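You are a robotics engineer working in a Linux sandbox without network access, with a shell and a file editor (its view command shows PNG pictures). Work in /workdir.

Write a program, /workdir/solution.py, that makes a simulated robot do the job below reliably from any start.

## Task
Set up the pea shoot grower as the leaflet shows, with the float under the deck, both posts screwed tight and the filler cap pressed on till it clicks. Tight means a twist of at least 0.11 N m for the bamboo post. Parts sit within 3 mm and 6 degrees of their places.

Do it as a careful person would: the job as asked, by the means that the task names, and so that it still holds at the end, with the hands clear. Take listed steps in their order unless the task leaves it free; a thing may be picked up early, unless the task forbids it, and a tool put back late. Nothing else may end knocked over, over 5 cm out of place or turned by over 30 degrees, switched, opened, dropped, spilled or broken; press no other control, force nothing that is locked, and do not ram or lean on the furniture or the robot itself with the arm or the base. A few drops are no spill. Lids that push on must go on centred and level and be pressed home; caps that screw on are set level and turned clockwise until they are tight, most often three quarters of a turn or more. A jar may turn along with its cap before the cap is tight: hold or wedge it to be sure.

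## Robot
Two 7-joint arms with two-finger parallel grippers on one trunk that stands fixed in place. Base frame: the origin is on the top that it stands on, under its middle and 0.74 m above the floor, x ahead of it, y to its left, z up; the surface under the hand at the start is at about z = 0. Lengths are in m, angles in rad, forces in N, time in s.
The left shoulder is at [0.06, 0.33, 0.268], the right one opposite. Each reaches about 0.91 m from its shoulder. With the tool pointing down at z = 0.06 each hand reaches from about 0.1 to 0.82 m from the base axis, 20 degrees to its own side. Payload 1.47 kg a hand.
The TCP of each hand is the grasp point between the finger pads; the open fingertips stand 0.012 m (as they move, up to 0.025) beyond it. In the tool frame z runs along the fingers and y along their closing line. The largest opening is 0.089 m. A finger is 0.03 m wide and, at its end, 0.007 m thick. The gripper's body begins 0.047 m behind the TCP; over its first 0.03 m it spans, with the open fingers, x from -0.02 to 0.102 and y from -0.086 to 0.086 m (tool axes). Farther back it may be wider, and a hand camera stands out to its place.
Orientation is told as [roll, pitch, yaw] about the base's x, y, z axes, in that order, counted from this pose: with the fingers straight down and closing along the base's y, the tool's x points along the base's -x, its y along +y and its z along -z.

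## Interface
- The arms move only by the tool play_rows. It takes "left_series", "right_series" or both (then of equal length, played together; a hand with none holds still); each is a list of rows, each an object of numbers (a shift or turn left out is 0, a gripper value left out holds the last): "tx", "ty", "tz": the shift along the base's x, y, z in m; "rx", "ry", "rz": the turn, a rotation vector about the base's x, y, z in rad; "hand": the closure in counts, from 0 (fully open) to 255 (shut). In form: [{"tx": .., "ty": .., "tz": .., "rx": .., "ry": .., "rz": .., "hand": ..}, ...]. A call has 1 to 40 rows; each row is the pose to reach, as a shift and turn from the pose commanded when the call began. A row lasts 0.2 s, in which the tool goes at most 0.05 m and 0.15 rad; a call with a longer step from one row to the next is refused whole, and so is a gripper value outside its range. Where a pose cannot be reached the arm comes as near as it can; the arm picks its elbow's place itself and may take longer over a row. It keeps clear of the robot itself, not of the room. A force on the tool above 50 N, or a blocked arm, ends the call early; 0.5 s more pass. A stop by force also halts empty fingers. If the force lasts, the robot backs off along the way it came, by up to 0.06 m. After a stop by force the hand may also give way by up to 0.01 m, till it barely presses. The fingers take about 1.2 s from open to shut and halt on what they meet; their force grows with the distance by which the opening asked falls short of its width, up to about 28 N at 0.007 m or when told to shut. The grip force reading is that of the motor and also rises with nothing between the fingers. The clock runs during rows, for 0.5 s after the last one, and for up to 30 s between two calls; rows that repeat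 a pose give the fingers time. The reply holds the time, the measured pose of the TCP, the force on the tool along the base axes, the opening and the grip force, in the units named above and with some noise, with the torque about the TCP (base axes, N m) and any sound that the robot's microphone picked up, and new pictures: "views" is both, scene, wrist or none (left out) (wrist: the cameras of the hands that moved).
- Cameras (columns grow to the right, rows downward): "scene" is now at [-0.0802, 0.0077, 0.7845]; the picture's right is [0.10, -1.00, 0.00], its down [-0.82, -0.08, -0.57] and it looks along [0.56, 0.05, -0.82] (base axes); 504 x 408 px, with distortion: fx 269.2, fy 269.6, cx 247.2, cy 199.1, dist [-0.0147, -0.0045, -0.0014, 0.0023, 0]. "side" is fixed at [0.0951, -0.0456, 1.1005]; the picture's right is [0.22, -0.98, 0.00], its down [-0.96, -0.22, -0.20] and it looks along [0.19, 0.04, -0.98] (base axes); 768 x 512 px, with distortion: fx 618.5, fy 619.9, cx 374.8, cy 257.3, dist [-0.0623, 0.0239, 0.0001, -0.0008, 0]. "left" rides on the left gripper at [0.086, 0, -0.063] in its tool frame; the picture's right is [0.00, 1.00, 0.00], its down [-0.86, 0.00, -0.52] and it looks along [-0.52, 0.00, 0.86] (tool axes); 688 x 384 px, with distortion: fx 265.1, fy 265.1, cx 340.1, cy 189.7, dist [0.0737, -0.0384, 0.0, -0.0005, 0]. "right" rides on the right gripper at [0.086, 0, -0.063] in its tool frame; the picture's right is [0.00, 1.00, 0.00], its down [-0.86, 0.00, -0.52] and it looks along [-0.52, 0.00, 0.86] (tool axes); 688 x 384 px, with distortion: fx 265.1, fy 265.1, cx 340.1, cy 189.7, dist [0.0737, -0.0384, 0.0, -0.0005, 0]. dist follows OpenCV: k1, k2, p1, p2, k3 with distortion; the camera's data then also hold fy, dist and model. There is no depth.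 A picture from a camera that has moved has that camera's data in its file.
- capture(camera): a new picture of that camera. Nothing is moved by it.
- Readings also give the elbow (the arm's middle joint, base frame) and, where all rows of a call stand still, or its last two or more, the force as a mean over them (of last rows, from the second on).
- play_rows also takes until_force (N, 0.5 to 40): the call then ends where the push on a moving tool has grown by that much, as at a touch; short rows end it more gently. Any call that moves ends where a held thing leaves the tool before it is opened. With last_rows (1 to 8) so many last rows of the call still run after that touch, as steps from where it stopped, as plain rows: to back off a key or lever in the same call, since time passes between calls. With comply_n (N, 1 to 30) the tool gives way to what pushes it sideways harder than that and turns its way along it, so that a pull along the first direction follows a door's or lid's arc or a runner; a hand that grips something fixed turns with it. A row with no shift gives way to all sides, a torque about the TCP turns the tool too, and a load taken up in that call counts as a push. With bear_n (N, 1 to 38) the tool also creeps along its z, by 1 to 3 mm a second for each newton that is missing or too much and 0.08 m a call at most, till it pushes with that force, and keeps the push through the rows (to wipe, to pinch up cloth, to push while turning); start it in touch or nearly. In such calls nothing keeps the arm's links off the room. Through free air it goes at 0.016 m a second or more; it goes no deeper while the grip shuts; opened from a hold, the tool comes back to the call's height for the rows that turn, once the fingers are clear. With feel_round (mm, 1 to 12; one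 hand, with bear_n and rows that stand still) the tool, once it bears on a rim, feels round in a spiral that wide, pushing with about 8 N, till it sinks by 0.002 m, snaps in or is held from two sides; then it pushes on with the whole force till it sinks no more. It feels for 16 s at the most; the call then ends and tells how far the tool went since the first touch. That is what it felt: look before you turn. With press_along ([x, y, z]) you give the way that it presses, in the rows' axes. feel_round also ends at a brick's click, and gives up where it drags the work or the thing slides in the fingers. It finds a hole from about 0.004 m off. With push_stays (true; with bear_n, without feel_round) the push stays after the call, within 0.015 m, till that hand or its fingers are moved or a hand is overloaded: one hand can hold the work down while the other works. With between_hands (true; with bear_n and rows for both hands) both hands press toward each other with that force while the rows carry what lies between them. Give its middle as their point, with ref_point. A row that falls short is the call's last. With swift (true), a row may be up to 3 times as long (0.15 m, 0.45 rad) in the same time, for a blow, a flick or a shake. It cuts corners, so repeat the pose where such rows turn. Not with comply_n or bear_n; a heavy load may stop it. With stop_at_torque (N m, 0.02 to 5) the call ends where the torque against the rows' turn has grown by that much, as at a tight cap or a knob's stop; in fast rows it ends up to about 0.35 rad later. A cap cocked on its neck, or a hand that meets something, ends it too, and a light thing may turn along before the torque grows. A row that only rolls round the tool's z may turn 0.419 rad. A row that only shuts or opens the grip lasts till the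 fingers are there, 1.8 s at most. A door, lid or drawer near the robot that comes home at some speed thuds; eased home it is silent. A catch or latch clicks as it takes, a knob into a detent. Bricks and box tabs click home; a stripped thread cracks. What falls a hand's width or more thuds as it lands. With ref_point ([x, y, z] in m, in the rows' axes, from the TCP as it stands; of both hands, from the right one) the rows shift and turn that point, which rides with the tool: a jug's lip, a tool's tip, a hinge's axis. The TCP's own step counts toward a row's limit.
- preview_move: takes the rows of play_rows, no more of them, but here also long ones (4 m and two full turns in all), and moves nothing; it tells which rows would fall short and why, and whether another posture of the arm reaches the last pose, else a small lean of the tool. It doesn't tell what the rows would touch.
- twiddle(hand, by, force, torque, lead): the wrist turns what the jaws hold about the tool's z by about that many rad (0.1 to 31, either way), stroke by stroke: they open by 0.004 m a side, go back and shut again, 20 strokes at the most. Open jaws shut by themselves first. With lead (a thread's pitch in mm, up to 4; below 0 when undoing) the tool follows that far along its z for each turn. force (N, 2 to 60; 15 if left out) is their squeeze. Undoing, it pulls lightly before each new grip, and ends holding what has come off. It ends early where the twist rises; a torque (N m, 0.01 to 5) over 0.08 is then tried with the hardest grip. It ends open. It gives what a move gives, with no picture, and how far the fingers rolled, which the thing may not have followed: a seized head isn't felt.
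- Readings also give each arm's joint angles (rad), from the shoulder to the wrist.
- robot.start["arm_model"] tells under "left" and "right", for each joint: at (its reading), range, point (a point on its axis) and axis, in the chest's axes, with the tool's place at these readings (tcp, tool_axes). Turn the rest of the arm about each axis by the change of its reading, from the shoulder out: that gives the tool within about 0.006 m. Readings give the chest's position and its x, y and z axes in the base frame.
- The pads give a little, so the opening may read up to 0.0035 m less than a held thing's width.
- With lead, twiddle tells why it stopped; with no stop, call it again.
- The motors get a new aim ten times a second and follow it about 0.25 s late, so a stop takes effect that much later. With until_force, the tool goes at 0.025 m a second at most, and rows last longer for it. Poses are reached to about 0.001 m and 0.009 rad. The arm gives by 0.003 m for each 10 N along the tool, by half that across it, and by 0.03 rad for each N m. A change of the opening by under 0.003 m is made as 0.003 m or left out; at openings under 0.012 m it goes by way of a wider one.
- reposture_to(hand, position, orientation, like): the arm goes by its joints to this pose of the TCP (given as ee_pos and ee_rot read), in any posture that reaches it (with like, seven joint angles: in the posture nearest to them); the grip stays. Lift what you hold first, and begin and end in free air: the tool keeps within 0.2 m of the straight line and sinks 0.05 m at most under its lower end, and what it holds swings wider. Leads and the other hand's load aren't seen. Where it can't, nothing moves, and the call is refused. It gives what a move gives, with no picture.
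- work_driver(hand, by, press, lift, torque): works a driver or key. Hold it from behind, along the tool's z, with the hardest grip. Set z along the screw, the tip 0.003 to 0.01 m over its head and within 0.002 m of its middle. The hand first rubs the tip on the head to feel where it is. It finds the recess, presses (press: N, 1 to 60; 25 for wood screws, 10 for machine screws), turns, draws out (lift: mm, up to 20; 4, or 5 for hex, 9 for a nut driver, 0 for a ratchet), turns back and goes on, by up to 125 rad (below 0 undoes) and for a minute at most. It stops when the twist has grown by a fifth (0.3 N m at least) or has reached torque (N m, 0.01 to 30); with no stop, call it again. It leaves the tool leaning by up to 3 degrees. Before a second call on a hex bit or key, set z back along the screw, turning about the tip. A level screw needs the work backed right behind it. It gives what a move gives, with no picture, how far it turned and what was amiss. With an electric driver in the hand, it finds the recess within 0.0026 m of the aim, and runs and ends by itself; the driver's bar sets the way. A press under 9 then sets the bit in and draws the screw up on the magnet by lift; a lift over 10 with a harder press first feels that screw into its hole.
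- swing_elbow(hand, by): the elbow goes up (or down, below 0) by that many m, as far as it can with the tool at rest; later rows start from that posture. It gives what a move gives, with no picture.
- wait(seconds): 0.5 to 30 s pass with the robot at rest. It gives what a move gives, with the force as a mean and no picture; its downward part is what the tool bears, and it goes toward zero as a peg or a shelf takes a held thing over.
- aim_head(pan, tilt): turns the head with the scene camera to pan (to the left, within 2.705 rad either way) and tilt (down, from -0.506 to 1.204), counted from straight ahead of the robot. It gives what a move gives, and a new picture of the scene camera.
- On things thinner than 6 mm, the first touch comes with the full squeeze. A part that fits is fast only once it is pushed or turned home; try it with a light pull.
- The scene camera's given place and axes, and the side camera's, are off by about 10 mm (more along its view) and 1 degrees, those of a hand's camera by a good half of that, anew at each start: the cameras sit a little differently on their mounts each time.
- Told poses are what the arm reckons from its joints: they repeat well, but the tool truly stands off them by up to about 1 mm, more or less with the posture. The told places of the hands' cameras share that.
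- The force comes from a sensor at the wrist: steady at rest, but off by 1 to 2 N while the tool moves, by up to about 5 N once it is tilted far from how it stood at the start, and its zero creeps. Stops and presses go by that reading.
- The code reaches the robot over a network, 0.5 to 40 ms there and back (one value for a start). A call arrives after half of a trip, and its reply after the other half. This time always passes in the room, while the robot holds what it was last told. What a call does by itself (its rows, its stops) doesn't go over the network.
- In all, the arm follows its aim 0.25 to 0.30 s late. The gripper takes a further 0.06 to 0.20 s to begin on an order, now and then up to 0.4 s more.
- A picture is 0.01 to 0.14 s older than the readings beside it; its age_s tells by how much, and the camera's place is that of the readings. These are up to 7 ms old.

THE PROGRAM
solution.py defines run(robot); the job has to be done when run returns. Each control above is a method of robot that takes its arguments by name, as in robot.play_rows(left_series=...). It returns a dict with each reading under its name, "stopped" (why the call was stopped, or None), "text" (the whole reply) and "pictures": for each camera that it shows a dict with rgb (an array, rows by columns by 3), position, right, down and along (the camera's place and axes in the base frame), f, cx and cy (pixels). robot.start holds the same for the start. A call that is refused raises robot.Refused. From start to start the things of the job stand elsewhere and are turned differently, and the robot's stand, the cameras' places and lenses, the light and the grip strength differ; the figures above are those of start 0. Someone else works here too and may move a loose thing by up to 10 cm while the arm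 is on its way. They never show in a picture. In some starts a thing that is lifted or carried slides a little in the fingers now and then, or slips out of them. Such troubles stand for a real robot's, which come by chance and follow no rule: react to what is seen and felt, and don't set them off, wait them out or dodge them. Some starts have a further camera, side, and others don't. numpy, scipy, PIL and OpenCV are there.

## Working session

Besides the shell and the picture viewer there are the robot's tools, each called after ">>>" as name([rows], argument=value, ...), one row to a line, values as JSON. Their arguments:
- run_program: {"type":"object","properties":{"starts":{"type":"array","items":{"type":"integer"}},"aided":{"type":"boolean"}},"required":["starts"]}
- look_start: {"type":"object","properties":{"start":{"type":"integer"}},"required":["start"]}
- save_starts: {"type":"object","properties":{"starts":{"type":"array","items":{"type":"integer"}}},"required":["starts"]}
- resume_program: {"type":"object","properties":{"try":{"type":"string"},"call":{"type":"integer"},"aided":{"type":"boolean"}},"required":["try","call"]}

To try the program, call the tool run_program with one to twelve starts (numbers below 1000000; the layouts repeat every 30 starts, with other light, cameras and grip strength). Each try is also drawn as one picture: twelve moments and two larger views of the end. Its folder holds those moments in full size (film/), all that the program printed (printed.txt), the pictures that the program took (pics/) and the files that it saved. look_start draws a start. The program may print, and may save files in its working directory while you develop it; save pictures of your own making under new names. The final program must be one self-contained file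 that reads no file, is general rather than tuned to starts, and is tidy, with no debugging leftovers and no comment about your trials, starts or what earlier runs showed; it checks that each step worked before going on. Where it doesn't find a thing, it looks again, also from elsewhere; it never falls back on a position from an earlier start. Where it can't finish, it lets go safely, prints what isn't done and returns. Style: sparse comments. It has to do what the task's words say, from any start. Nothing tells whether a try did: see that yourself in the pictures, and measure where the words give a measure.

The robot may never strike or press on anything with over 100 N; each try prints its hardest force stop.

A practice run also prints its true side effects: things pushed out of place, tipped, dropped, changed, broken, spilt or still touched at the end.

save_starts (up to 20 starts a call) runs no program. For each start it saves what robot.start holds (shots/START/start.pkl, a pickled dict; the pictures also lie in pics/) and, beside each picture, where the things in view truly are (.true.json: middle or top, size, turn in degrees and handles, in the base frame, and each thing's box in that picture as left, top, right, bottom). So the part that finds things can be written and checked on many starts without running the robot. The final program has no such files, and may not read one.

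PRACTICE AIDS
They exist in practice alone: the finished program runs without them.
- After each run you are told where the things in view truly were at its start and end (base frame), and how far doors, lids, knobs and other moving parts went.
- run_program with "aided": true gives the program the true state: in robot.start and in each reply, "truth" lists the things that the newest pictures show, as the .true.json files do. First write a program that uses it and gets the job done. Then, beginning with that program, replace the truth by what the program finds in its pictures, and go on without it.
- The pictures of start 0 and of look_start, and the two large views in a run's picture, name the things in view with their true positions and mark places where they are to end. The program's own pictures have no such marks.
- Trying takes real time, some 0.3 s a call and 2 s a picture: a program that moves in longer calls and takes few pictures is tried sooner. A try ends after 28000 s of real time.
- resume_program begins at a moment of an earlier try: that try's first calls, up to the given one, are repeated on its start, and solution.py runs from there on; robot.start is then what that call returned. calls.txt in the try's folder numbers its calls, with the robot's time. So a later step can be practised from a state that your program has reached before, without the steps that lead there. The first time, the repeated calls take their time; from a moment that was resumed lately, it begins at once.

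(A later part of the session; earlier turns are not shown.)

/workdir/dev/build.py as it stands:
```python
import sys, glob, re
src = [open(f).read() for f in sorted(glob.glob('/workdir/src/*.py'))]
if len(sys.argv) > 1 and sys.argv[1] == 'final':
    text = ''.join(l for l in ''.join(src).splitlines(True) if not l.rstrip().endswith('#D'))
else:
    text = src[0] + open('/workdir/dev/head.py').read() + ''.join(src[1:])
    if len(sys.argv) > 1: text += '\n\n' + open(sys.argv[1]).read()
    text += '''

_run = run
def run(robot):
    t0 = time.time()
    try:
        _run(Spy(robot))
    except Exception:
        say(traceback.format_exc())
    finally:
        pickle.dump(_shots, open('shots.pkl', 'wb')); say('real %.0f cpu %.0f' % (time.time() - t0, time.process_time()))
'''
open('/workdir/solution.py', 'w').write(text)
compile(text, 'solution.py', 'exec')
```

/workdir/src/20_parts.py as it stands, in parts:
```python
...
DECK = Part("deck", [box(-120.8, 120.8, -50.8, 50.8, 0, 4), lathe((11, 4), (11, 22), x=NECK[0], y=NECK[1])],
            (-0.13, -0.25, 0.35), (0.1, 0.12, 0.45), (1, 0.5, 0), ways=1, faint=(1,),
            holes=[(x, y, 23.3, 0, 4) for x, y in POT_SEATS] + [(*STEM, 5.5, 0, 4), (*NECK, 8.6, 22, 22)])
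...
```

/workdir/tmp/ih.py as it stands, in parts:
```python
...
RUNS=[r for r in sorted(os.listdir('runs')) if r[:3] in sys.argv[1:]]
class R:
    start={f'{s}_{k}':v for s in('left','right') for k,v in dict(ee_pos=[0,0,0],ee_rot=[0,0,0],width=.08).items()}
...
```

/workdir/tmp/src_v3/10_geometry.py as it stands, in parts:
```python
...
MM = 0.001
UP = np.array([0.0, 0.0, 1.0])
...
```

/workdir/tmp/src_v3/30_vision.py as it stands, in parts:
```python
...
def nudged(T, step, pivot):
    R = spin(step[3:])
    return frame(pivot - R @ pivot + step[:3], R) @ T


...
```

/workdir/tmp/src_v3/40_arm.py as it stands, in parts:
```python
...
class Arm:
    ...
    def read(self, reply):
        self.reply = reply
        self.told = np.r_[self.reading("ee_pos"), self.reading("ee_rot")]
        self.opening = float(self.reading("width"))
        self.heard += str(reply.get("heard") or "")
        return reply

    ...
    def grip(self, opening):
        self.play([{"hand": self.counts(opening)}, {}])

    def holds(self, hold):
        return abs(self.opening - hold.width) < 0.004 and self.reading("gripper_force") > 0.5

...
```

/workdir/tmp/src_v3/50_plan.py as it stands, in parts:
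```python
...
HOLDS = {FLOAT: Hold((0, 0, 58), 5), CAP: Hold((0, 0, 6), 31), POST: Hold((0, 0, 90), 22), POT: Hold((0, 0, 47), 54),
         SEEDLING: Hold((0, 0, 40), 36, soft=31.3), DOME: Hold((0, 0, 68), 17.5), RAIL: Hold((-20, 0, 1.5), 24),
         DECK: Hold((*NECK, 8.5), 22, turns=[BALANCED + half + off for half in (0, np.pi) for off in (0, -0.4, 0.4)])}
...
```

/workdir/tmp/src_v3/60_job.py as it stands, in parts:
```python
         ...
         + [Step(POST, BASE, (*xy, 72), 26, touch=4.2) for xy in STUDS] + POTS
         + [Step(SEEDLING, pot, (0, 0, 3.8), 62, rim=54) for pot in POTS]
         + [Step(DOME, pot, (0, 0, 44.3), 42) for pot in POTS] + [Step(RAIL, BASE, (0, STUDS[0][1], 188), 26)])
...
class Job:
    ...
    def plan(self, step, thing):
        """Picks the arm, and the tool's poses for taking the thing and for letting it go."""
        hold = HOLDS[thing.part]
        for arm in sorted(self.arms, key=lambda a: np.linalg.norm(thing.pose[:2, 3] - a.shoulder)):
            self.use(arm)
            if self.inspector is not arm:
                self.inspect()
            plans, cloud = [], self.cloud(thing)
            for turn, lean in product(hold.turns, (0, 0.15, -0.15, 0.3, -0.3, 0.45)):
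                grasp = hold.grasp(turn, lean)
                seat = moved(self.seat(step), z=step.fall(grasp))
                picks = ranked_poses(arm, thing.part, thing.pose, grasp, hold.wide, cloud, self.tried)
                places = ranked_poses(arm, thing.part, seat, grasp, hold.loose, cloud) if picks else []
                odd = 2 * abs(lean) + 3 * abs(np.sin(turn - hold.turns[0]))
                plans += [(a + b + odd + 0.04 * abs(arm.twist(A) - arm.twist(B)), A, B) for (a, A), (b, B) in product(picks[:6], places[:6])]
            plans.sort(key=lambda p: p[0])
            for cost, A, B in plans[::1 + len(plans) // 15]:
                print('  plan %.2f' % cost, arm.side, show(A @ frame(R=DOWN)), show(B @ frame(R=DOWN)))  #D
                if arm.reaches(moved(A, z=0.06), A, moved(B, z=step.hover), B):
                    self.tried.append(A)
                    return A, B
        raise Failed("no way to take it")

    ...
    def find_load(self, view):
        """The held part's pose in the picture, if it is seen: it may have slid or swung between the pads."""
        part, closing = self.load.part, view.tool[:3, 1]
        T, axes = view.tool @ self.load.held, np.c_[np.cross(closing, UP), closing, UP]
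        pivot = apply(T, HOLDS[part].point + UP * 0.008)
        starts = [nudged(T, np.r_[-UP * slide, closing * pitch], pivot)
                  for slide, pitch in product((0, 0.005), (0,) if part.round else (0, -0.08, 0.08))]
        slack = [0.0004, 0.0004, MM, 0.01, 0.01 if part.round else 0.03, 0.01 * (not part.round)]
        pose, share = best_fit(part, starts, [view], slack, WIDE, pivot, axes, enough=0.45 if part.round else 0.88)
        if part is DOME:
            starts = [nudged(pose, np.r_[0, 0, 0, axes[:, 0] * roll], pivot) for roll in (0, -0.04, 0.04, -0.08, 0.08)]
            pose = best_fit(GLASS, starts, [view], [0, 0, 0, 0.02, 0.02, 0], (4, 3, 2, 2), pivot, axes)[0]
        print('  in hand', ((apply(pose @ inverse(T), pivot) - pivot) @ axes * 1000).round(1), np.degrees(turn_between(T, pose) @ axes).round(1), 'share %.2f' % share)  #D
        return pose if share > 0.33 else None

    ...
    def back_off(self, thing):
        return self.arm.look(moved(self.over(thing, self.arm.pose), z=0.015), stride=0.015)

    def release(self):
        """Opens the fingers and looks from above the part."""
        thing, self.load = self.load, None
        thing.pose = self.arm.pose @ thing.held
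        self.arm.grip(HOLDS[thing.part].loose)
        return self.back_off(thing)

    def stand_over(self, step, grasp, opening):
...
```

```bash
cd /workdir; python3 - <<'E'
p='src/60_job.py'; s=open(p).read()
s=s.replace("""        starts = [nudged(T, np.r_[-UP * slide, closing * pitch], pivot)
                  for slide, pitch in product((0, 0.005), (0,) if part.round else (0, -0.08, 0.08))]
""","""        pitches, yaws = (0,) if part.round else (0, -0.08, 0.08), (0, -0.06, 0.06, -0.12, 0.12) if part is DECK else (0,)
        starts = [nudged(T, np.r_[-UP * slide, closing * pitch + UP * yaw], pivot) for slide, yaw, pitch in product((0, 0.005), yaws, pitches)]
""")
s=s.replace("return pose if share > 0.33 else None","return pose if share > (0.15 if part.round else 0.33) and self.arm.holds(HOLDS[part]) else None")
s=s.replace("""        self.arm.grip(HOLDS[thing.part].loose)
        return self.back_off(thing)
""","""        hold = HOLDS[thing.part]
        if hold.soft:
            self.arm.grip(hold.width + MM)
        self.arm.grip(hold.loose)
        return self.back_off(thing)
""")
s=s.replace("62, rim=54)","62, rim=53.2)")
open(p,'w').write(s)
E
sed -i "s/^class R:/Arm.holds=lambda s,h: True\nclass R:/" tmp/ih.py; OMP_NUM_THREADS=1 python3 tmp/ih.py 027; python3 dev/build.py; nproc
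```

```text
float 12 none [] fit [ 0.42 -0.27 -0.26] [0.98 0.73 0.44] prior [ 0.45 -0.34 -0.27] [0.95 0.73 0.51]
filler cap 12 none [] fit [ 0.21 -0.27 -0.18] [0.68 1.16 0.46] prior [ 0.13 -0.36 -0.25] [0.69 1.1  0.6 ]
post 24 none [] fit [ 0.36 -0.13  0.24] [0.7  0.9  0.64] prior [ 0.49 -0.41  0.01] [0.67 0.86 0.56]
pot 36 none [] fit [ 0.37  0.18 -0.26] [0.83 0.72 0.51] prior [ 0.56  0.12 -0.28] [0.83 0.7  1.02]
seedling 38 none [] fit [0.42 0.21 0.3 ] [0.77 0.68 0.6 ] prior [ 0.29  0.21 -0.1 ] [0.77 0.68 0.38]
dome 36 none [] fit [-0.27  0.51 -0.68] [0.63 0.72 0.53] prior [-0.14  0.36 -0.69] [0.67 0.71 0.52]
rail 12 none [] fit [0.31 0.11 0.3 ] [0.96 0.85 1.33] prior [ 0.14 -0.15  0.67] [0.95 0.81 1.31]
      ('027_start50', 'rail', array([ 0.83, -0.32,  3.72]), array([ 0.77, -0.25,  4.02]), array([0., 2.]))
deck 13 none [] fit [-0.31 -0.16  0.52] [0.86 0.95 0.59] prior [-0.45 -0.64  0.96] [1.56 0.86 1.03]
2
```

```bash
cd /workdir; grep -h "stopped" runs/028_*/log.txt | grep -v "as was asked" | cut -c1-400 | head; grep -h "heard" runs/028_*/log.txt | sed 's/.*heard/heard/' | sort | uniq -c
```

```text
(no output)
```

>>> run_program(starts=[100,101,102,103,104,105,106,107,108,109,110,111])

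```text
start 100: the program ran to its end; ended at 741 s after 248 calls; force stops 0; side effects: none; picture: runs/029_start100/film.png
truly, at the start (base frame, m): grower trough middle [0.322, 0.014, 0.043], turned 17.0 degrees; water float middle [0.253, 0.252, 0.045], turned -91.0 degrees; pot deck middle [0.453, 0.285, 0.031], turned -91.0 degrees; plant pot middle [0.355, -0.21, 0.032], turned -90.0 degrees; seedling middle [0.25, -0.21, 0.041], turned -90.0 degrees; seedling dome middle [0.46, -0.209, 0.043], turned -90.0 degrees; plant pot middle [0.37, -0.304, 0.032], turned -70.0 degrees; seedling middle [0.251, -0.295, 0.041], turned -90.0 degrees; seedling dome middle [0.461, -0.294, 0.043], turned -90.0 degrees; plant pot middle [0.356, -0.38, 0.032], turned -90.0 degrees; seedling middle [0.251, -0.38, 0.041], turned -90.0 degrees; seedling dome middle [0.461, -0.379, 0.043], turned -90.0 degrees; bamboo rail middle [0.349, 0.286, 0.018], turned -91.0 degrees; filler cap middle [0.252, 0.192, 0.012], turned -91.0 degrees; bamboo post middle [0.255, 0.382, 0.07], turned -91.0 degrees; bamboo post middle [0.254, 0.317, 0.07], turned -91.0 degrees
truly, at the end (base frame, m): grower trough middle [0.322, 0.015, 0.043], turned 17.0 degrees; water float middle [0.372, -0.018, 0.049], turned -133.0 degrees; pot deck middle [0.327, 0.0, 0.075], turned 17.0 degrees; plant pot middle [0.247, -0.009, 0.053], turned -163.0 degrees; seedling middle [0.248, -0.01, 0.066], turned -150.0 degrees; seedling dome middle [0.248, -0.009, 0.108], turned -88.0 degrees; plant pot middle [0.324, 0.013, 0.053], turned -23.0 degrees; seedling middle [0.323, 0.013, 0.066], turned -60.0 degrees; seedling dome middle [0.323, 0.013, 0.108], turned -43.0 degrees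; plant pot middle [0.397, 0.036, 0.053], turned -89.0 degrees; seedling middle [0.398, 0.035, 0.066], turned -105.0 degrees; seedling dome middle [0.397, 0.036, 0.108], turned -103.0 degrees; bamboo rail middle [0.305, 0.069, 0.193], turned -163.0 degrees; filler cap middle [0.299, -0.041, 0.084], turned -118.0 degrees; bamboo post middle [0.401, 0.099, 0.138], turned -128.0 degrees; bamboo post middle [0.21, 0.04, 0.138], turned -144.0 degrees
t157 deck: it does not go onto its seat
real 1340 cpu 38

start 101: the program ran to its end; ended at 685 s after 215 calls; force stops 0; side effects: none; picture: runs/029_start101/film.png
truly, at the start (base frame, m): grower trough middle [0.358, 0.016, 0.043], turned -83.0 degrees; water float middle [0.241, 0.295, 0.045], turned -96.0 degrees; pot deck middle [0.444, 0.31, 0.031], turned -96.0 degrees; plant pot middle [0.35, -0.195, 0.032], turned -92.0 degrees; seedling middle [0.245, -0.191, 0.041], turned -92.0 degrees; seedling dome middle [0.455, -0.199, 0.043], turned -92.0 degrees; plant pot middle [0.316, -0.281, 0.032], turned 78.0 degrees; seedling middle [0.241, -0.276, 0.041], turned -92.0 degrees; seedling dome middle [0.451, -0.284, 0.043], turned -92.0 degrees; plant pot middle [0.343, -0.365, 0.032], turned -92.0 degrees; seedling middle [0.238, -0.361, 0.041], turned -92.0 degrees; seedling dome middle [0.448, -0.369, 0.043], turned -92.0 degrees; bamboo rail middle [0.339, 0.32, 0.018], turned -96.0 degrees; filler cap middle [0.235, 0.235, 0.012], turned -96.0 degrees; bamboo post middle [0.254, 0.424, 0.07], turned -96.0 degrees; bamboo post middle [0.247, 0.359, 0.07], turned -96.0 degrees
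truly, at the end (base frame, m): grower trough middle [0.357, 0.016, 0.043], turned -83.0 degrees; water float middle [0.315, -0.028, 0.049], turned -135.0 degrees; pot deck middle [0.343, 0.014, 0.075], turned -83.0 degrees; plant pot middle [0.348, 0.092, 0.053], turned -41.0 degrees; seedling middle [0.348, 0.092, 0.066], turned -9.0 degrees; seedling dome middle [0.349, 0.092, 0.108], turned 21.0 degrees; plant pot middle [0.357, 0.015, 0.053], turned 114.0 degrees; seedling middle [0.357, 0.014, 0.066], turned -88.0 degrees; seedling dome middle [0.358, 0.014, 0.108], turned -56.0 degrees; plant pot middle [0.366, -0.061, 0.053], turned 5.0 degrees; seedling middle [0.365, -0.06, 0.066], turned 47.0 degrees; seedling dome middle [0.366, -0.062, 0.108], turned 5.0 degrees; bamboo rail middle [0.414, 0.022, 0.193], turned -83.0 degrees; filler cap middle [0.308, 0.049, 0.084], turned -118.0 degrees; bamboo post middle [0.426, -0.076, 0.138], turned -164.0 degrees; bamboo post middle [0.402, 0.122, 0.138], turned -133.0 degrees
real 1236 cpu 32

start 102: the program ran to its end; ended at 704 s after 238 calls; force stops 0; side effects: grow plug broken; picture: runs/029_start102/film.png
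truly, at the start (base frame, m): grower trough middle [0.342, -0.016, 0.043], turned 15.0 degrees; water float middle [0.24, 0.31, 0.045], turned -83.0 degrees; pot deck middle [0.435, 0.368, 0.031], turned -84.0 degrees; plant pot middle [0.355, -0.211, 0.032], turned -97.0 degrees; seedling middle [0.251, -0.198, 0.041], turned -97.0 degrees; seedling dome middle [0.46, -0.224, 0.043], turned -97.0 degrees; plant pot middle [0.345, -0.295, 0.032], turned -97.0 degrees; seedling middle [0.241, -0.282, 0.041], turned -97.0 degrees; seedling dome middle [0.449, -0.308, 0.043], turned -97.0 degrees; plant pot middle [0.334, -0.38, 0.032], turned -97.0 degrees; seedling middle [0.23, -0.367, 0.041], turned -97.0 degrees; seedling dome middle [0.439, -0.393, 0.043], turned -97.0 degrees; bamboo rail middle [0.331, 0.356, 0.018], turned -83.0 degrees; filler cap middle [0.247, 0.251, 0.012], turned -83.0 degrees; bamboo post middle [0.225, 0.44, 0.07], turned -83.0 degrees; bamboo post middle [0.233, 0.375, 0.07], turned -83.0 degrees
truly, at the end (base frame, m): grower trough middle [0.342, -0.015, 0.043], turned 15.0 degrees; water float middle [0.392, -0.051, 0.049], turned -38.0 degrees; pot deck middle [0.346, -0.031, 0.075], turned 15.0 degrees; plant pot middle [0.268, -0.037, 0.053], turned -67.0 degrees; seedling middle [0.269, -0.037, 0.066], turned -111.0 degrees; seedling dome middle [0.267, -0.037, 0.108], turned -79.0 degrees; plant pot middle [0.342, -0.016, 0.053], turned -52.0 degrees; seedling middle [0.343, -0.016, 0.066], turned -65.0 degrees; seedling dome middle [0.342, -0.017, 0.108], turned -52.0 degrees; plant pot middle [0.419, 0.004, 0.053], turned -81.0 degrees; seedling middle [0.422, 0.004, 0.066], turned -134.0 degrees; seedling dome middle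 [0.419, 0.004, 0.108], turned -72.0 degrees; bamboo rail middle [0.327, 0.04, 0.193], turned -165.0 degrees; filler cap middle [0.316, -0.071, 0.084], turned -114.0 degrees; bamboo post middle [0.424, 0.065, 0.138], turned -152.0 degrees; bamboo post middle [0.231, 0.014, 0.138], turned -155.0 degrees
t436 pot: it is no longer where it was seen
t611 dome: it is not in the fingers as it should be
real 1297 cpu 28

start 103: the program ran to its end; ended at 698 s after 230 calls; force stops 0; side effects: none; picture: runs/029_start103/film.png
truly, at the start (base frame, m): grower trough middle [0.381, 0.014, 0.043], turned -18.0 degrees; water float middle [0.258, 0.309, 0.045], turned -91.0 degrees; pot deck middle [0.459, 0.341, 0.031], turned -91.0 degrees; plant pot middle [0.347, -0.206, 0.032], turned -92.0 degrees; seedling middle [0.242, -0.203, 0.041], turned -92.0 degrees; seedling dome middle [0.452, -0.208, 0.043], turned -92.0 degrees; plant pot middle [0.345, -0.291, 0.032], turned -92.0 degrees; seedling middle [0.24, -0.288, 0.041], turned -92.0 degrees; seedling dome middle [0.45, -0.293, 0.043], turned -92.0 degrees; plant pot middle [0.342, -0.375, 0.032], turned -92.0 degrees; seedling middle [0.237, -0.373, 0.041], turned -92.0 degrees; seedling dome middle [0.447, -0.378, 0.043], turned -92.0 degrees; bamboo rail middle [0.354, 0.342, 0.018], turned -91.0 degrees; filler cap middle [0.257, 0.249, 0.012], turned -91.0 degrees; bamboo post middle [0.26, 0.439, 0.07], turned -91.0 degrees; bamboo post middle [0.259, 0.374, 0.07], turned -91.0 degrees
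truly, at the end (base frame, m): grower trough middle [0.381, 0.015, 0.043], turned -18.0 degrees; water float middle [0.403, -0.042, 0.049], turned -73.0 degrees; pot deck middle [0.376, 0.0, 0.075], turned -18.0 degrees; plant pot middle [0.307, 0.038, 0.053], turned 161.0 degrees; seedling middle [0.308, 0.039, 0.066], turned -159.0 degrees; seedling dome middle [0.307, 0.038, 0.108], turned -124.0 degrees; plant pot middle [0.379, 0.012, 0.053], turned -48.0 degrees; seedling middle [0.379, 0.012, 0.066], turned -77.0 degrees; seedling dome middle [0.38, 0.014, 0.108], turned -49.0 degrees; plant pot middle [0.455, -0.01, 0.053], turned -48.0 degrees; seedling middle [0.454, -0.009, 0.066], turned -125.0 degrees; seedling dome middle [0.455, -0.01, 0.108], turned -139.0 degrees; bamboo rail middle [0.399, 0.069, 0.193], turned 162.0 degrees; filler cap middle [0.33, -0.018, 0.084], turned -124.0 degrees; bamboo post middle [0.493, 0.039, 0.138], turned -154.0 degrees; bamboo post middle [0.303, 0.1, 0.138], turned 146.0 degrees
real 1314 cpu 27

start 104: the program ran to its end; ended at 671 s after 215 calls; force stops 0; side effects: none; picture: runs/029_start104/film.png
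truly, at the start (base frame, m): grower trough middle [0.34, -0.023, 0.043], turned 123.0 degrees; water float middle [0.199, 0.255, 0.045], turned -91.0 degrees; pot deck middle [0.399, 0.287, 0.031], turned -91.0 degrees; plant pot middle [0.305, -0.26, 0.032], turned -91.0 degrees; seedling middle [0.2, -0.259, 0.041], turned -91.0 degrees; seedling dome middle [0.41, -0.261, 0.043], turned -91.0 degrees; plant pot middle [0.304, -0.345, 0.032], turned -91.0 degrees; seedling middle [0.199, -0.343, 0.041], turned -91.0 degrees; seedling dome middle [0.409, -0.346, 0.043], turned -91.0 degrees; plant pot middle [0.303, -0.43, 0.032], turned -91.0 degrees; seedling middle [0.198, -0.428, 0.041], turned -91.0 degrees; seedling dome middle [0.408, -0.431, 0.043], turned -91.0 degrees; bamboo rail middle [0.294, 0.288, 0.018], turned -91.0 degrees; filler cap middle [0.198, 0.195, 0.012], turned -91.0 degrees; bamboo post middle [0.2, 0.385, 0.07], turned -91.0 degrees; bamboo post middle [0.199, 0.32, 0.07], turned -91.0 degrees
truly, at the end (base frame, m): grower trough middle [0.34, -0.023, 0.043], turned 123.0 degrees; water float middle [0.359, 0.035, 0.049], turned -118.0 degrees; pot deck middle [0.353, -0.016, 0.075], turned 123.0 degrees; plant pot middle [0.382, -0.088, 0.053], turned -148.0 degrees; seedling middle [0.381, -0.087, 0.066], turned -90.0 degrees; seedling dome middle [0.382, -0.088, 0.108], turned -73.0 degrees; plant pot middle [0.341, -0.023, 0.053], turned -43.0 degrees; seedling middle [0.341, -0.023, 0.066], turned -45.0 degrees; seedling dome middle [0.341, -0.023, 0.108], turned -43.0 degrees; plant pot middle [0.299, 0.043, 0.053], turned -12.0 degrees; seedling middle [0.3, 0.044, 0.066], turned -1.0 degrees; seedling dome middle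 [0.299, 0.042, 0.108], turned -28.0 degrees; bamboo rail middle [0.292, -0.054, 0.193], turned -58.0 degrees; filler cap middle [0.4, -0.032, 0.084], turned -103.0 degrees; bamboo post middle [0.238, 0.03, 0.138], turned -156.0 degrees; bamboo post middle [0.346, -0.138, 0.138], turned -141.0 degrees
real 1230 cpu 26

start 105: the program ran to its end; ended at 679 s after 219 calls; force stops 0; side effects: none; picture: runs/029_start105/film.png
truly, at the start (base frame, m): grower trough middle [0.338, 0.013, 0.043], turned -146.0 degrees; water float middle [0.242, 0.303, 0.045], turned -96.0 degrees; pot deck middle [0.444, 0.317, 0.031], turned -96.0 degrees; plant pot middle [0.363, -0.195, 0.032], turned -90.0 degrees; seedling middle [0.258, -0.195, 0.041], turned -90.0 degrees; seedling dome middle [0.468, -0.195, 0.043], turned -90.0 degrees; plant pot middle [0.363, -0.28, 0.032], turned -90.0 degrees; seedling middle [0.258, -0.28, 0.041], turned -90.0 degrees; seedling dome middle [0.468, -0.28, 0.043], turned -90.0 degrees; plant pot middle [0.363, -0.365, 0.032], turned -90.0 degrees; seedling middle [0.258, -0.365, 0.041], turned -90.0 degrees; seedling dome middle [0.468, -0.365, 0.043], turned -90.0 degrees; bamboo rail middle [0.34, 0.328, 0.018], turned -96.0 degrees; filler cap middle [0.235, 0.243, 0.012], turned -96.0 degrees; bamboo post middle [0.255, 0.432, 0.07], turned -96.0 degrees; bamboo post middle [0.248, 0.367, 0.07], turned -96.0 degrees
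truly, at the end (base frame, m): grower trough middle [0.338, 0.012, 0.043], turned -146.0 degrees; water float middle [0.28, 0.03, 0.049], turned 160.0 degrees; pot deck middle [0.329, 0.024, 0.075], turned -146.0 degrees; plant pot middle [0.401, 0.056, 0.053], turned -26.0 degrees; seedling middle [0.4, 0.056, 0.066], turned -115.0 degrees; seedling dome middle [0.401, 0.056, 0.108], turned -39.0 degrees; plant pot middle [0.337, 0.013, 0.053], turned -26.0 degrees; seedling middle [0.338, 0.015, 0.066], turned -11.0 degrees; seedling dome middle [0.337, 0.013, 0.108], turned -37.0 degrees; plant pot middle [0.272, -0.032, 0.053], turned 33.0 degrees; seedling middle [0.272, -0.032, 0.066], turned -14.0 degrees; seedling dome middle [0.273, -0.032, 0.108], turned -27.0 degrees; bamboo rail middle [0.37, -0.035, 0.193], turned -146.0 degrees; filler cap middle [0.345, 0.071, 0.084], turned -107.0 degrees; bamboo post middle [0.286, -0.09, 0.138], turned 180.0 degrees; bamboo post middle [0.452, 0.02, 0.138], turned -150.0 degrees
real 1257 cpu 28

start 106: the program ran to its end; ended at 670 s after 223 calls; force stops 0; side effects: none; picture: runs/029_start106/film.png
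truly, at the start (base frame, m): grower trough middle [0.339, -0.007, 0.043], turned -175.0 degrees; water float middle [0.226, 0.243, 0.045], turned -93.0 degrees; pot deck middle [0.428, 0.268, 0.031], turned -93.0 degrees; plant pot middle [0.341, -0.206, 0.032], turned -90.0 degrees; seedling middle [0.236, -0.206, 0.041], turned -90.0 degrees; seedling dome middle [0.446, -0.207, 0.043], turned -90.0 degrees; plant pot middle [0.34, -0.291, 0.032], turned -90.0 degrees; seedling middle [0.235, -0.291, 0.041], turned -90.0 degrees; seedling dome middle [0.445, -0.292, 0.043], turned -90.0 degrees; plant pot middle [0.34, -0.376, 0.032], turned -90.0 degrees; seedling middle [0.235, -0.376, 0.041], turned -90.0 degrees; seedling dome middle [0.445, -0.377, 0.043], turned -90.0 degrees; bamboo rail middle [0.323, 0.273, 0.018], turned -93.0 degrees; filler cap middle [0.223, 0.183, 0.012], turned -93.0 degrees; bamboo post middle [0.233, 0.373, 0.07], turned -93.0 degrees; bamboo post middle [0.23, 0.308, 0.07], turned -93.0 degrees
truly, at the end (base frame, m): grower trough middle [0.339, -0.006, 0.043], turned -175.0 degrees; water float middle [0.296, 0.037, 0.049], turned -43.0 degrees; pot deck middle [0.338, 0.01, 0.075], turned -175.0 degrees; plant pot middle [0.417, 0.002, 0.053], turned -70.0 degrees; seedling middle [0.418, 0.002, 0.066], turned -37.0 degrees; seedling dome middle [0.417, 0.001, 0.108], turned -55.0 degrees; plant pot middle [0.34, -0.004, 0.053], turned -45.0 degrees; seedling middle [0.341, -0.005, 0.066], turned -41.0 degrees; seedling dome middle [0.34, -0.005, 0.108], turned -41.0 degrees; plant pot middle [0.261, -0.012, 0.053], turned -4.0 degrees; seedling middle [0.262, -0.012, 0.066], turned -10.0 degrees; seedling dome middle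 [0.261, -0.012, 0.108], turned -25.0 degrees; bamboo rail middle [0.344, -0.063, 0.193], turned -175.0 degrees; filler cap middle [0.374, 0.044, 0.084], turned -88.0 degrees; bamboo post middle [0.244, -0.072, 0.138], turned 167.0 degrees; bamboo post middle [0.443, -0.054, 0.138], turned -124.0 degrees
t164 post: stopped in row 5 (left hand): the held thing left the tool;
real 1235 cpu 29

start 107: the program ran to its end; ended at 709 s after 236 calls; force stops 0; side effects: none; picture: runs/029_start107/film.png
truly, at the start (base frame, m): grower trough middle [0.332, -0.022, 0.043], turned -171.0 degrees; water float middle [0.242, 0.328, 0.045], turned -95.0 degrees; pot deck middle [0.444, 0.346, 0.031], turned -95.0 degrees; plant pot middle [0.354, -0.209, 0.032], turned -90.0 degrees; seedling middle [0.249, -0.208, 0.041], turned -90.0 degrees; seedling dome middle [0.459, -0.209, 0.043], turned -90.0 degrees; plant pot middle [0.353, -0.294, 0.032], turned -90.0 degrees; seedling middle [0.248, -0.293, 0.041], turned -90.0 degrees; seedling dome middle [0.458, -0.294, 0.043], turned -90.0 degrees; plant pot middle [0.353, -0.379, 0.032], turned -90.0 degrees; seedling middle [0.248, -0.378, 0.041], turned -90.0 degrees; seedling dome middle [0.458, -0.379, 0.043], turned -90.0 degrees; bamboo rail middle [0.34, 0.355, 0.018], turned -95.0 degrees; filler cap middle [0.237, 0.269, 0.012], turned -95.0 degrees; bamboo post middle [0.253, 0.458, 0.07], turned -95.0 degrees; bamboo post middle [0.248, 0.393, 0.07], turned -95.0 degrees
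truly, at the end (base frame, m): grower trough middle [0.331, -0.022, 0.043], turned -171.0 degrees; water float middle [0.287, 0.019, 0.049], turned -45.0 degrees; pot deck middle [0.329, -0.007, 0.075], turned -172.0 degrees; plant pot middle [0.408, -0.009, 0.053], turned -67.0 degrees; seedling middle [0.409, -0.01, 0.066], turned -37.0 degrees; seedling dome middle [0.409, -0.009, 0.108], turned -52.0 degrees; plant pot middle [0.332, -0.021, 0.053], turned -37.0 degrees; seedling middle [0.332, -0.021, 0.066], turned -37.0 degrees; seedling dome middle [0.332, -0.02, 0.108], turned -51.0 degrees; plant pot middle [0.255, -0.033, 0.053], turned 8.0 degrees; seedling middle [0.257, -0.033, 0.066], turned -11.0 degrees; seedling dome middle [0.256, -0.033, 0.108], turned -39.0 degrees; bamboo rail middle [0.34, -0.078, 0.193], turned -171.0 degrees; filler cap middle [0.364, 0.029, 0.084], turned -115.0 degrees; bamboo post middle [0.241, -0.093, 0.138], turned 170.0 degrees; bamboo post middle [0.439, -0.063, 0.138], turned -150.0 degrees
t575 dome: it is no longer where it was seen
t621 dome: it is not in the fingers as it should be
real 1239 cpu 33

start 108: the program ran to its end; ended at 654 s after 214 calls; force stops 0; side effects: none; picture: runs/029_start108/film.png
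truly, at the start (base frame, m): grower trough middle [0.372, 0.067, 0.043], turned -162.0 degrees; water float middle [0.263, 0.295, 0.045], turned -90.0 degrees; pot deck middle [0.463, 0.33, 0.031], turned -90.0 degrees; plant pot middle [0.338, -0.208, 0.032], turned -84.0 degrees; seedling middle [0.234, -0.219, 0.041], turned -84.0 degrees; seedling dome middle [0.443, -0.196, 0.043], turned -84.0 degrees; plant pot middle [0.364, -0.296, 0.032], turned -48.0 degrees; seedling middle [0.243, -0.303, 0.041], turned -84.0 degrees; seedling dome middle [0.452, -0.281, 0.043], turned -84.0 degrees; plant pot middle [0.357, -0.377, 0.032], turned -84.0 degrees; seedling middle [0.252, -0.388, 0.041], turned -84.0 degrees; seedling dome middle [0.461, -0.365, 0.043], turned -84.0 degrees; bamboo rail middle [0.358, 0.33, 0.018], turned -90.0 degrees; filler cap middle [0.263, 0.235, 0.012], turned -90.0 degrees; bamboo post middle [0.263, 0.425, 0.07], turned -90.0 degrees; bamboo post middle [0.263, 0.36, 0.07], turned -90.0 degrees
truly, at the end (base frame, m): grower trough middle [0.373, 0.067, 0.043], turned -163.0 degrees; water float middle [0.322, 0.1, 0.049], turned -133.0 degrees; pot deck middle [0.369, 0.081, 0.075], turned -163.0 degrees; plant pot middle [0.448, 0.091, 0.053], turned -51.0 degrees; seedling middle [0.447, 0.091, 0.066], turned -53.0 degrees; seedling dome middle [0.447, 0.091, 0.108], turned -51.0 degrees; plant pot middle [0.373, 0.068, 0.053], turned 0.0 degrees; seedling middle [0.373, 0.069, 0.066], turned -19.0 degrees; seedling dome middle [0.373, 0.068, 0.108], turned -36.0 degrees; plant pot middle [0.299, 0.043, 0.053], turned 24.0 degrees; seedling middle [0.301, 0.043, 0.066], turned -9.0 degrees; seedling dome middle [0.299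, 0.043, 0.108], turned -22.0 degrees; bamboo rail middle [0.39, 0.013, 0.193], turned -163.0 degrees; filler cap middle [0.397, 0.122, 0.084], turned -103.0 degrees; bamboo post middle [0.294, -0.018, 0.138], turned -177.0 degrees; bamboo post middle [0.485, 0.042, 0.138], turned -132.0 degrees
real 1213 cpu 28

start 109: the program ran to its end; ended at 238 s after 103 calls; force stops 0; side effects: none; picture: runs/029_start109/film.png
truly, at the start (base frame, m): grower trough middle [0.307, 0.172, 0.043], turned -3.0 degrees; water float middle [0.199, 0.412, 0.045], turned -93.0 degrees; pot deck middle [0.4, 0.435, 0.031], turned -93.0 degrees; plant pot middle [0.292, -0.096, 0.032], turned -86.0 degrees; seedling middle [0.188, -0.102, 0.041], turned -86.0 degrees; seedling dome middle [0.397, -0.089, 0.043], turned -86.0 degrees; plant pot middle [0.322, -0.165, 0.032], turned 84.0 degrees; seedling middle [0.193, -0.187, 0.041], turned -86.0 degrees; seedling dome middle [0.402, -0.174, 0.043], turned -86.0 degrees; plant pot middle [0.303, -0.266, 0.032], turned -86.0 degrees; seedling middle [0.198, -0.272, 0.041], turned -86.0 degrees; seedling dome middle [0.408, -0.259, 0.043], turned -86.0 degrees; bamboo rail middle [0.296, 0.441, 0.018], turned -93.0 degrees; filler cap middle [0.195, 0.352, 0.012], turned -93.0 degrees; bamboo post middle [0.206, 0.542, 0.07], turned -93.0 degrees; bamboo post middle [0.203, 0.477, 0.07], turned -93.0 degrees
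truly, at the end (base frame, m): grower trough middle [0.307, 0.172, 0.043], turned -3.0 degrees; water float middle [0.345, 0.123, 0.049], turned -66.0 degrees; pot deck middle [0.306, 0.158, 0.075], turned -3.0 degrees; plant pot middle [0.292, -0.096, 0.032], turned -86.0 degrees; seedling middle [0.188, -0.102, 0.041], turned -86.0 degrees; seedling dome middle [0.397, -0.089, 0.043], turned -86.0 degrees; plant pot middle [0.322, -0.165, 0.032], turned 84.0 degrees; seedling middle [0.193, -0.187, 0.041], turned -86.0 degrees; seedling dome middle [0.402, -0.174, 0.043], turned -86.0 degrees; plant pot middle [0.303, -0.266, 0.032], turned -86.0 degrees; seedling middle [0.198, -0.272, 0.041], turned -86.0 degrees; seedling dome middle [0.408, -0.259, 0.043], turned -86.0 degrees; bamboo rail middle [0.296, 0.441, 0.018], turned -93.0 degrees; filler cap middle [0.265, 0.129, 0.084], turned -141.0 degrees; bamboo post middle [0.206, 0.542, 0.07], turned -93.0 degrees; bamboo post middle [0.21, 0.234, 0.142], turned -171.0 degrees
t203 post: the fingers did not get there
t209 post: the fingers did not get there
t215 post: the fingers did not get there
t220 post: the fingers did not get there
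t226 post: the fingers did not get there
t232 post: the fingers did not get there
Stopped: gave up on the post. Not done: 12
real 450 cpu 25

start 110: the program ran to its end; ended at 679 s after 217 calls; force stops 0; side effects: none; picture: runs/029_start110/film.png
truly, at the start (base frame, m): grower trough middle [0.334, 0.028, 0.043], turned -112.0 degrees; water float middle [0.258, 0.297, 0.045], turned -90.0 degrees; pot deck middle [0.459, 0.331, 0.031], turned -91.0 degrees; plant pot middle [0.358, -0.2, 0.032], turned -89.0 degrees; seedling middle [0.253, -0.201, 0.041], turned -89.0 degrees; seedling dome middle [0.463, -0.199, 0.043], turned -89.0 degrees; plant pot middle [0.325, -0.293, 0.032], turned -139.0 degrees; seedling middle [0.254, -0.286, 0.041], turned -89.0 degrees; seedling dome middle [0.464, -0.284, 0.043], turned -89.0 degrees; plant pot middle [0.36, -0.37, 0.032], turned -89.0 degrees; seedling middle [0.255, -0.371, 0.041], turned -89.0 degrees; seedling dome middle [0.465, -0.369, 0.043], turned -89.0 degrees; bamboo rail middle [0.354, 0.331, 0.018], turned -90.0 degrees; filler cap middle [0.258, 0.237, 0.012], turned -90.0 degrees; bamboo post middle [0.259, 0.427, 0.07], turned -90.0 degrees; bamboo post middle [0.259, 0.362, 0.07], turned -90.0 degrees
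truly, at the end (base frame, m): grower trough middle [0.334, 0.028, 0.043], turned -112.0 degrees; water float middle [0.275, 0.009, 0.049], turned -142.0 degrees; pot deck middle [0.32, 0.033, 0.075], turned -112.0 degrees; plant pot middle [0.363, 0.099, 0.053], turned 39.0 degrees; seedling middle [0.362, 0.098, 0.066], turned -69.0 degrees; seedling dome middle [0.363, 0.099, 0.108], turned -7.0 degrees; plant pot middle [0.334, 0.028, 0.053], turned -130.0 degrees; seedling middle [0.333, 0.027, 0.066], turned 24.0 degrees; seedling dome middle [0.333, 0.028, 0.108], turned -35.0 degrees; plant pot middle [0.304, -0.044, 0.053], turned -36.0 degrees; seedling middle [0.304, -0.044, 0.066], turned 22.0 degrees; seedling dome middle [0.304, -0.044, 0.108], turned -23.0 degrees; bamboo rail middle [0.386, 0.007, 0.193], turned -112.0 degrees; filler cap middle [0.306, 0.081, 0.084], turned -113.0 degrees; bamboo post middle [0.349, -0.086, 0.138], turned -172.0 degrees; bamboo post middle [0.424, 0.099, 0.138], turned -128.0 degrees
real 1233 cpu 28

start 111: the program ran to its end; ended at 664 s after 220 calls; force stops 0; side effects: none; picture: runs/029_start111/film.png
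truly, at the start (base frame, m): grower trough middle [0.348, 0.034, 0.043], turned -163.0 degrees; water float middle [0.242, 0.307, 0.045], turned -94.0 degrees; pot deck middle [0.444, 0.328, 0.031], turned -94.0 degrees; plant pot middle [0.345, -0.218, 0.032], turned -87.0 degrees; seedling middle [0.241, -0.224, 0.041], turned -87.0 degrees; seedling dome middle [0.45, -0.212, 0.043], turned -87.0 degrees; plant pot middle [0.383, -0.311, 0.032], turned -179.0 degrees; seedling middle [0.245, -0.309, 0.041], turned -87.0 degrees; seedling dome middle [0.455, -0.297, 0.043], turned -87.0 degrees; plant pot middle [0.355, -0.388, 0.032], turned -87.0 degrees; seedling middle [0.25, -0.394, 0.041], turned -87.0 degrees; seedling dome middle [0.46, -0.382, 0.043], turned -87.0 degrees; bamboo rail middle [0.339, 0.335, 0.018], turned -94.0 degrees; filler cap middle [0.238, 0.248, 0.012], turned -94.0 degrees; bamboo post middle [0.252, 0.437, 0.07], turned -94.0 degrees; bamboo post middle [0.247, 0.372, 0.07], turned -94.0 degrees
truly, at the end (base frame, m): grower trough middle [0.348, 0.034, 0.043], turned -163.0 degrees; water float middle [0.297, 0.068, 0.049], turned -33.0 degrees; pot deck middle [0.344, 0.048, 0.075], turned -163.0 degrees; plant pot middle [0.424, 0.058, 0.053], turned -54.0 degrees; seedling middle [0.423, 0.058, 0.066], turned -39.0 degrees; seedling dome middle [0.424, 0.058, 0.108], turned -55.0 degrees; plant pot middle [0.349, 0.034, 0.053], turned -132.0 degrees; seedling middle [0.348, 0.035, 0.066], turned -24.0 degrees; seedling dome middle [0.348, 0.035, 0.108], turned -40.0 degrees; plant pot middle [0.274, 0.011, 0.053], turned 19.0 degrees; seedling middle [0.276, 0.011, 0.066], turned -8.0 degrees; seedling dome middle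 [0.274, 0.011, 0.108], turned -25.0 degrees; bamboo rail middle [0.365, -0.02, 0.193], turned -162.0 degrees; filler cap middle [0.373, 0.089, 0.084], turned -116.0 degrees; bamboo post middle [0.269, -0.05, 0.138], turned 179.0 degrees; bamboo post middle [0.46, 0.009, 0.138], turned -153.0 degrees
t126 filler cap: it is no longer where it was seen
real 1182 cpu 28
```

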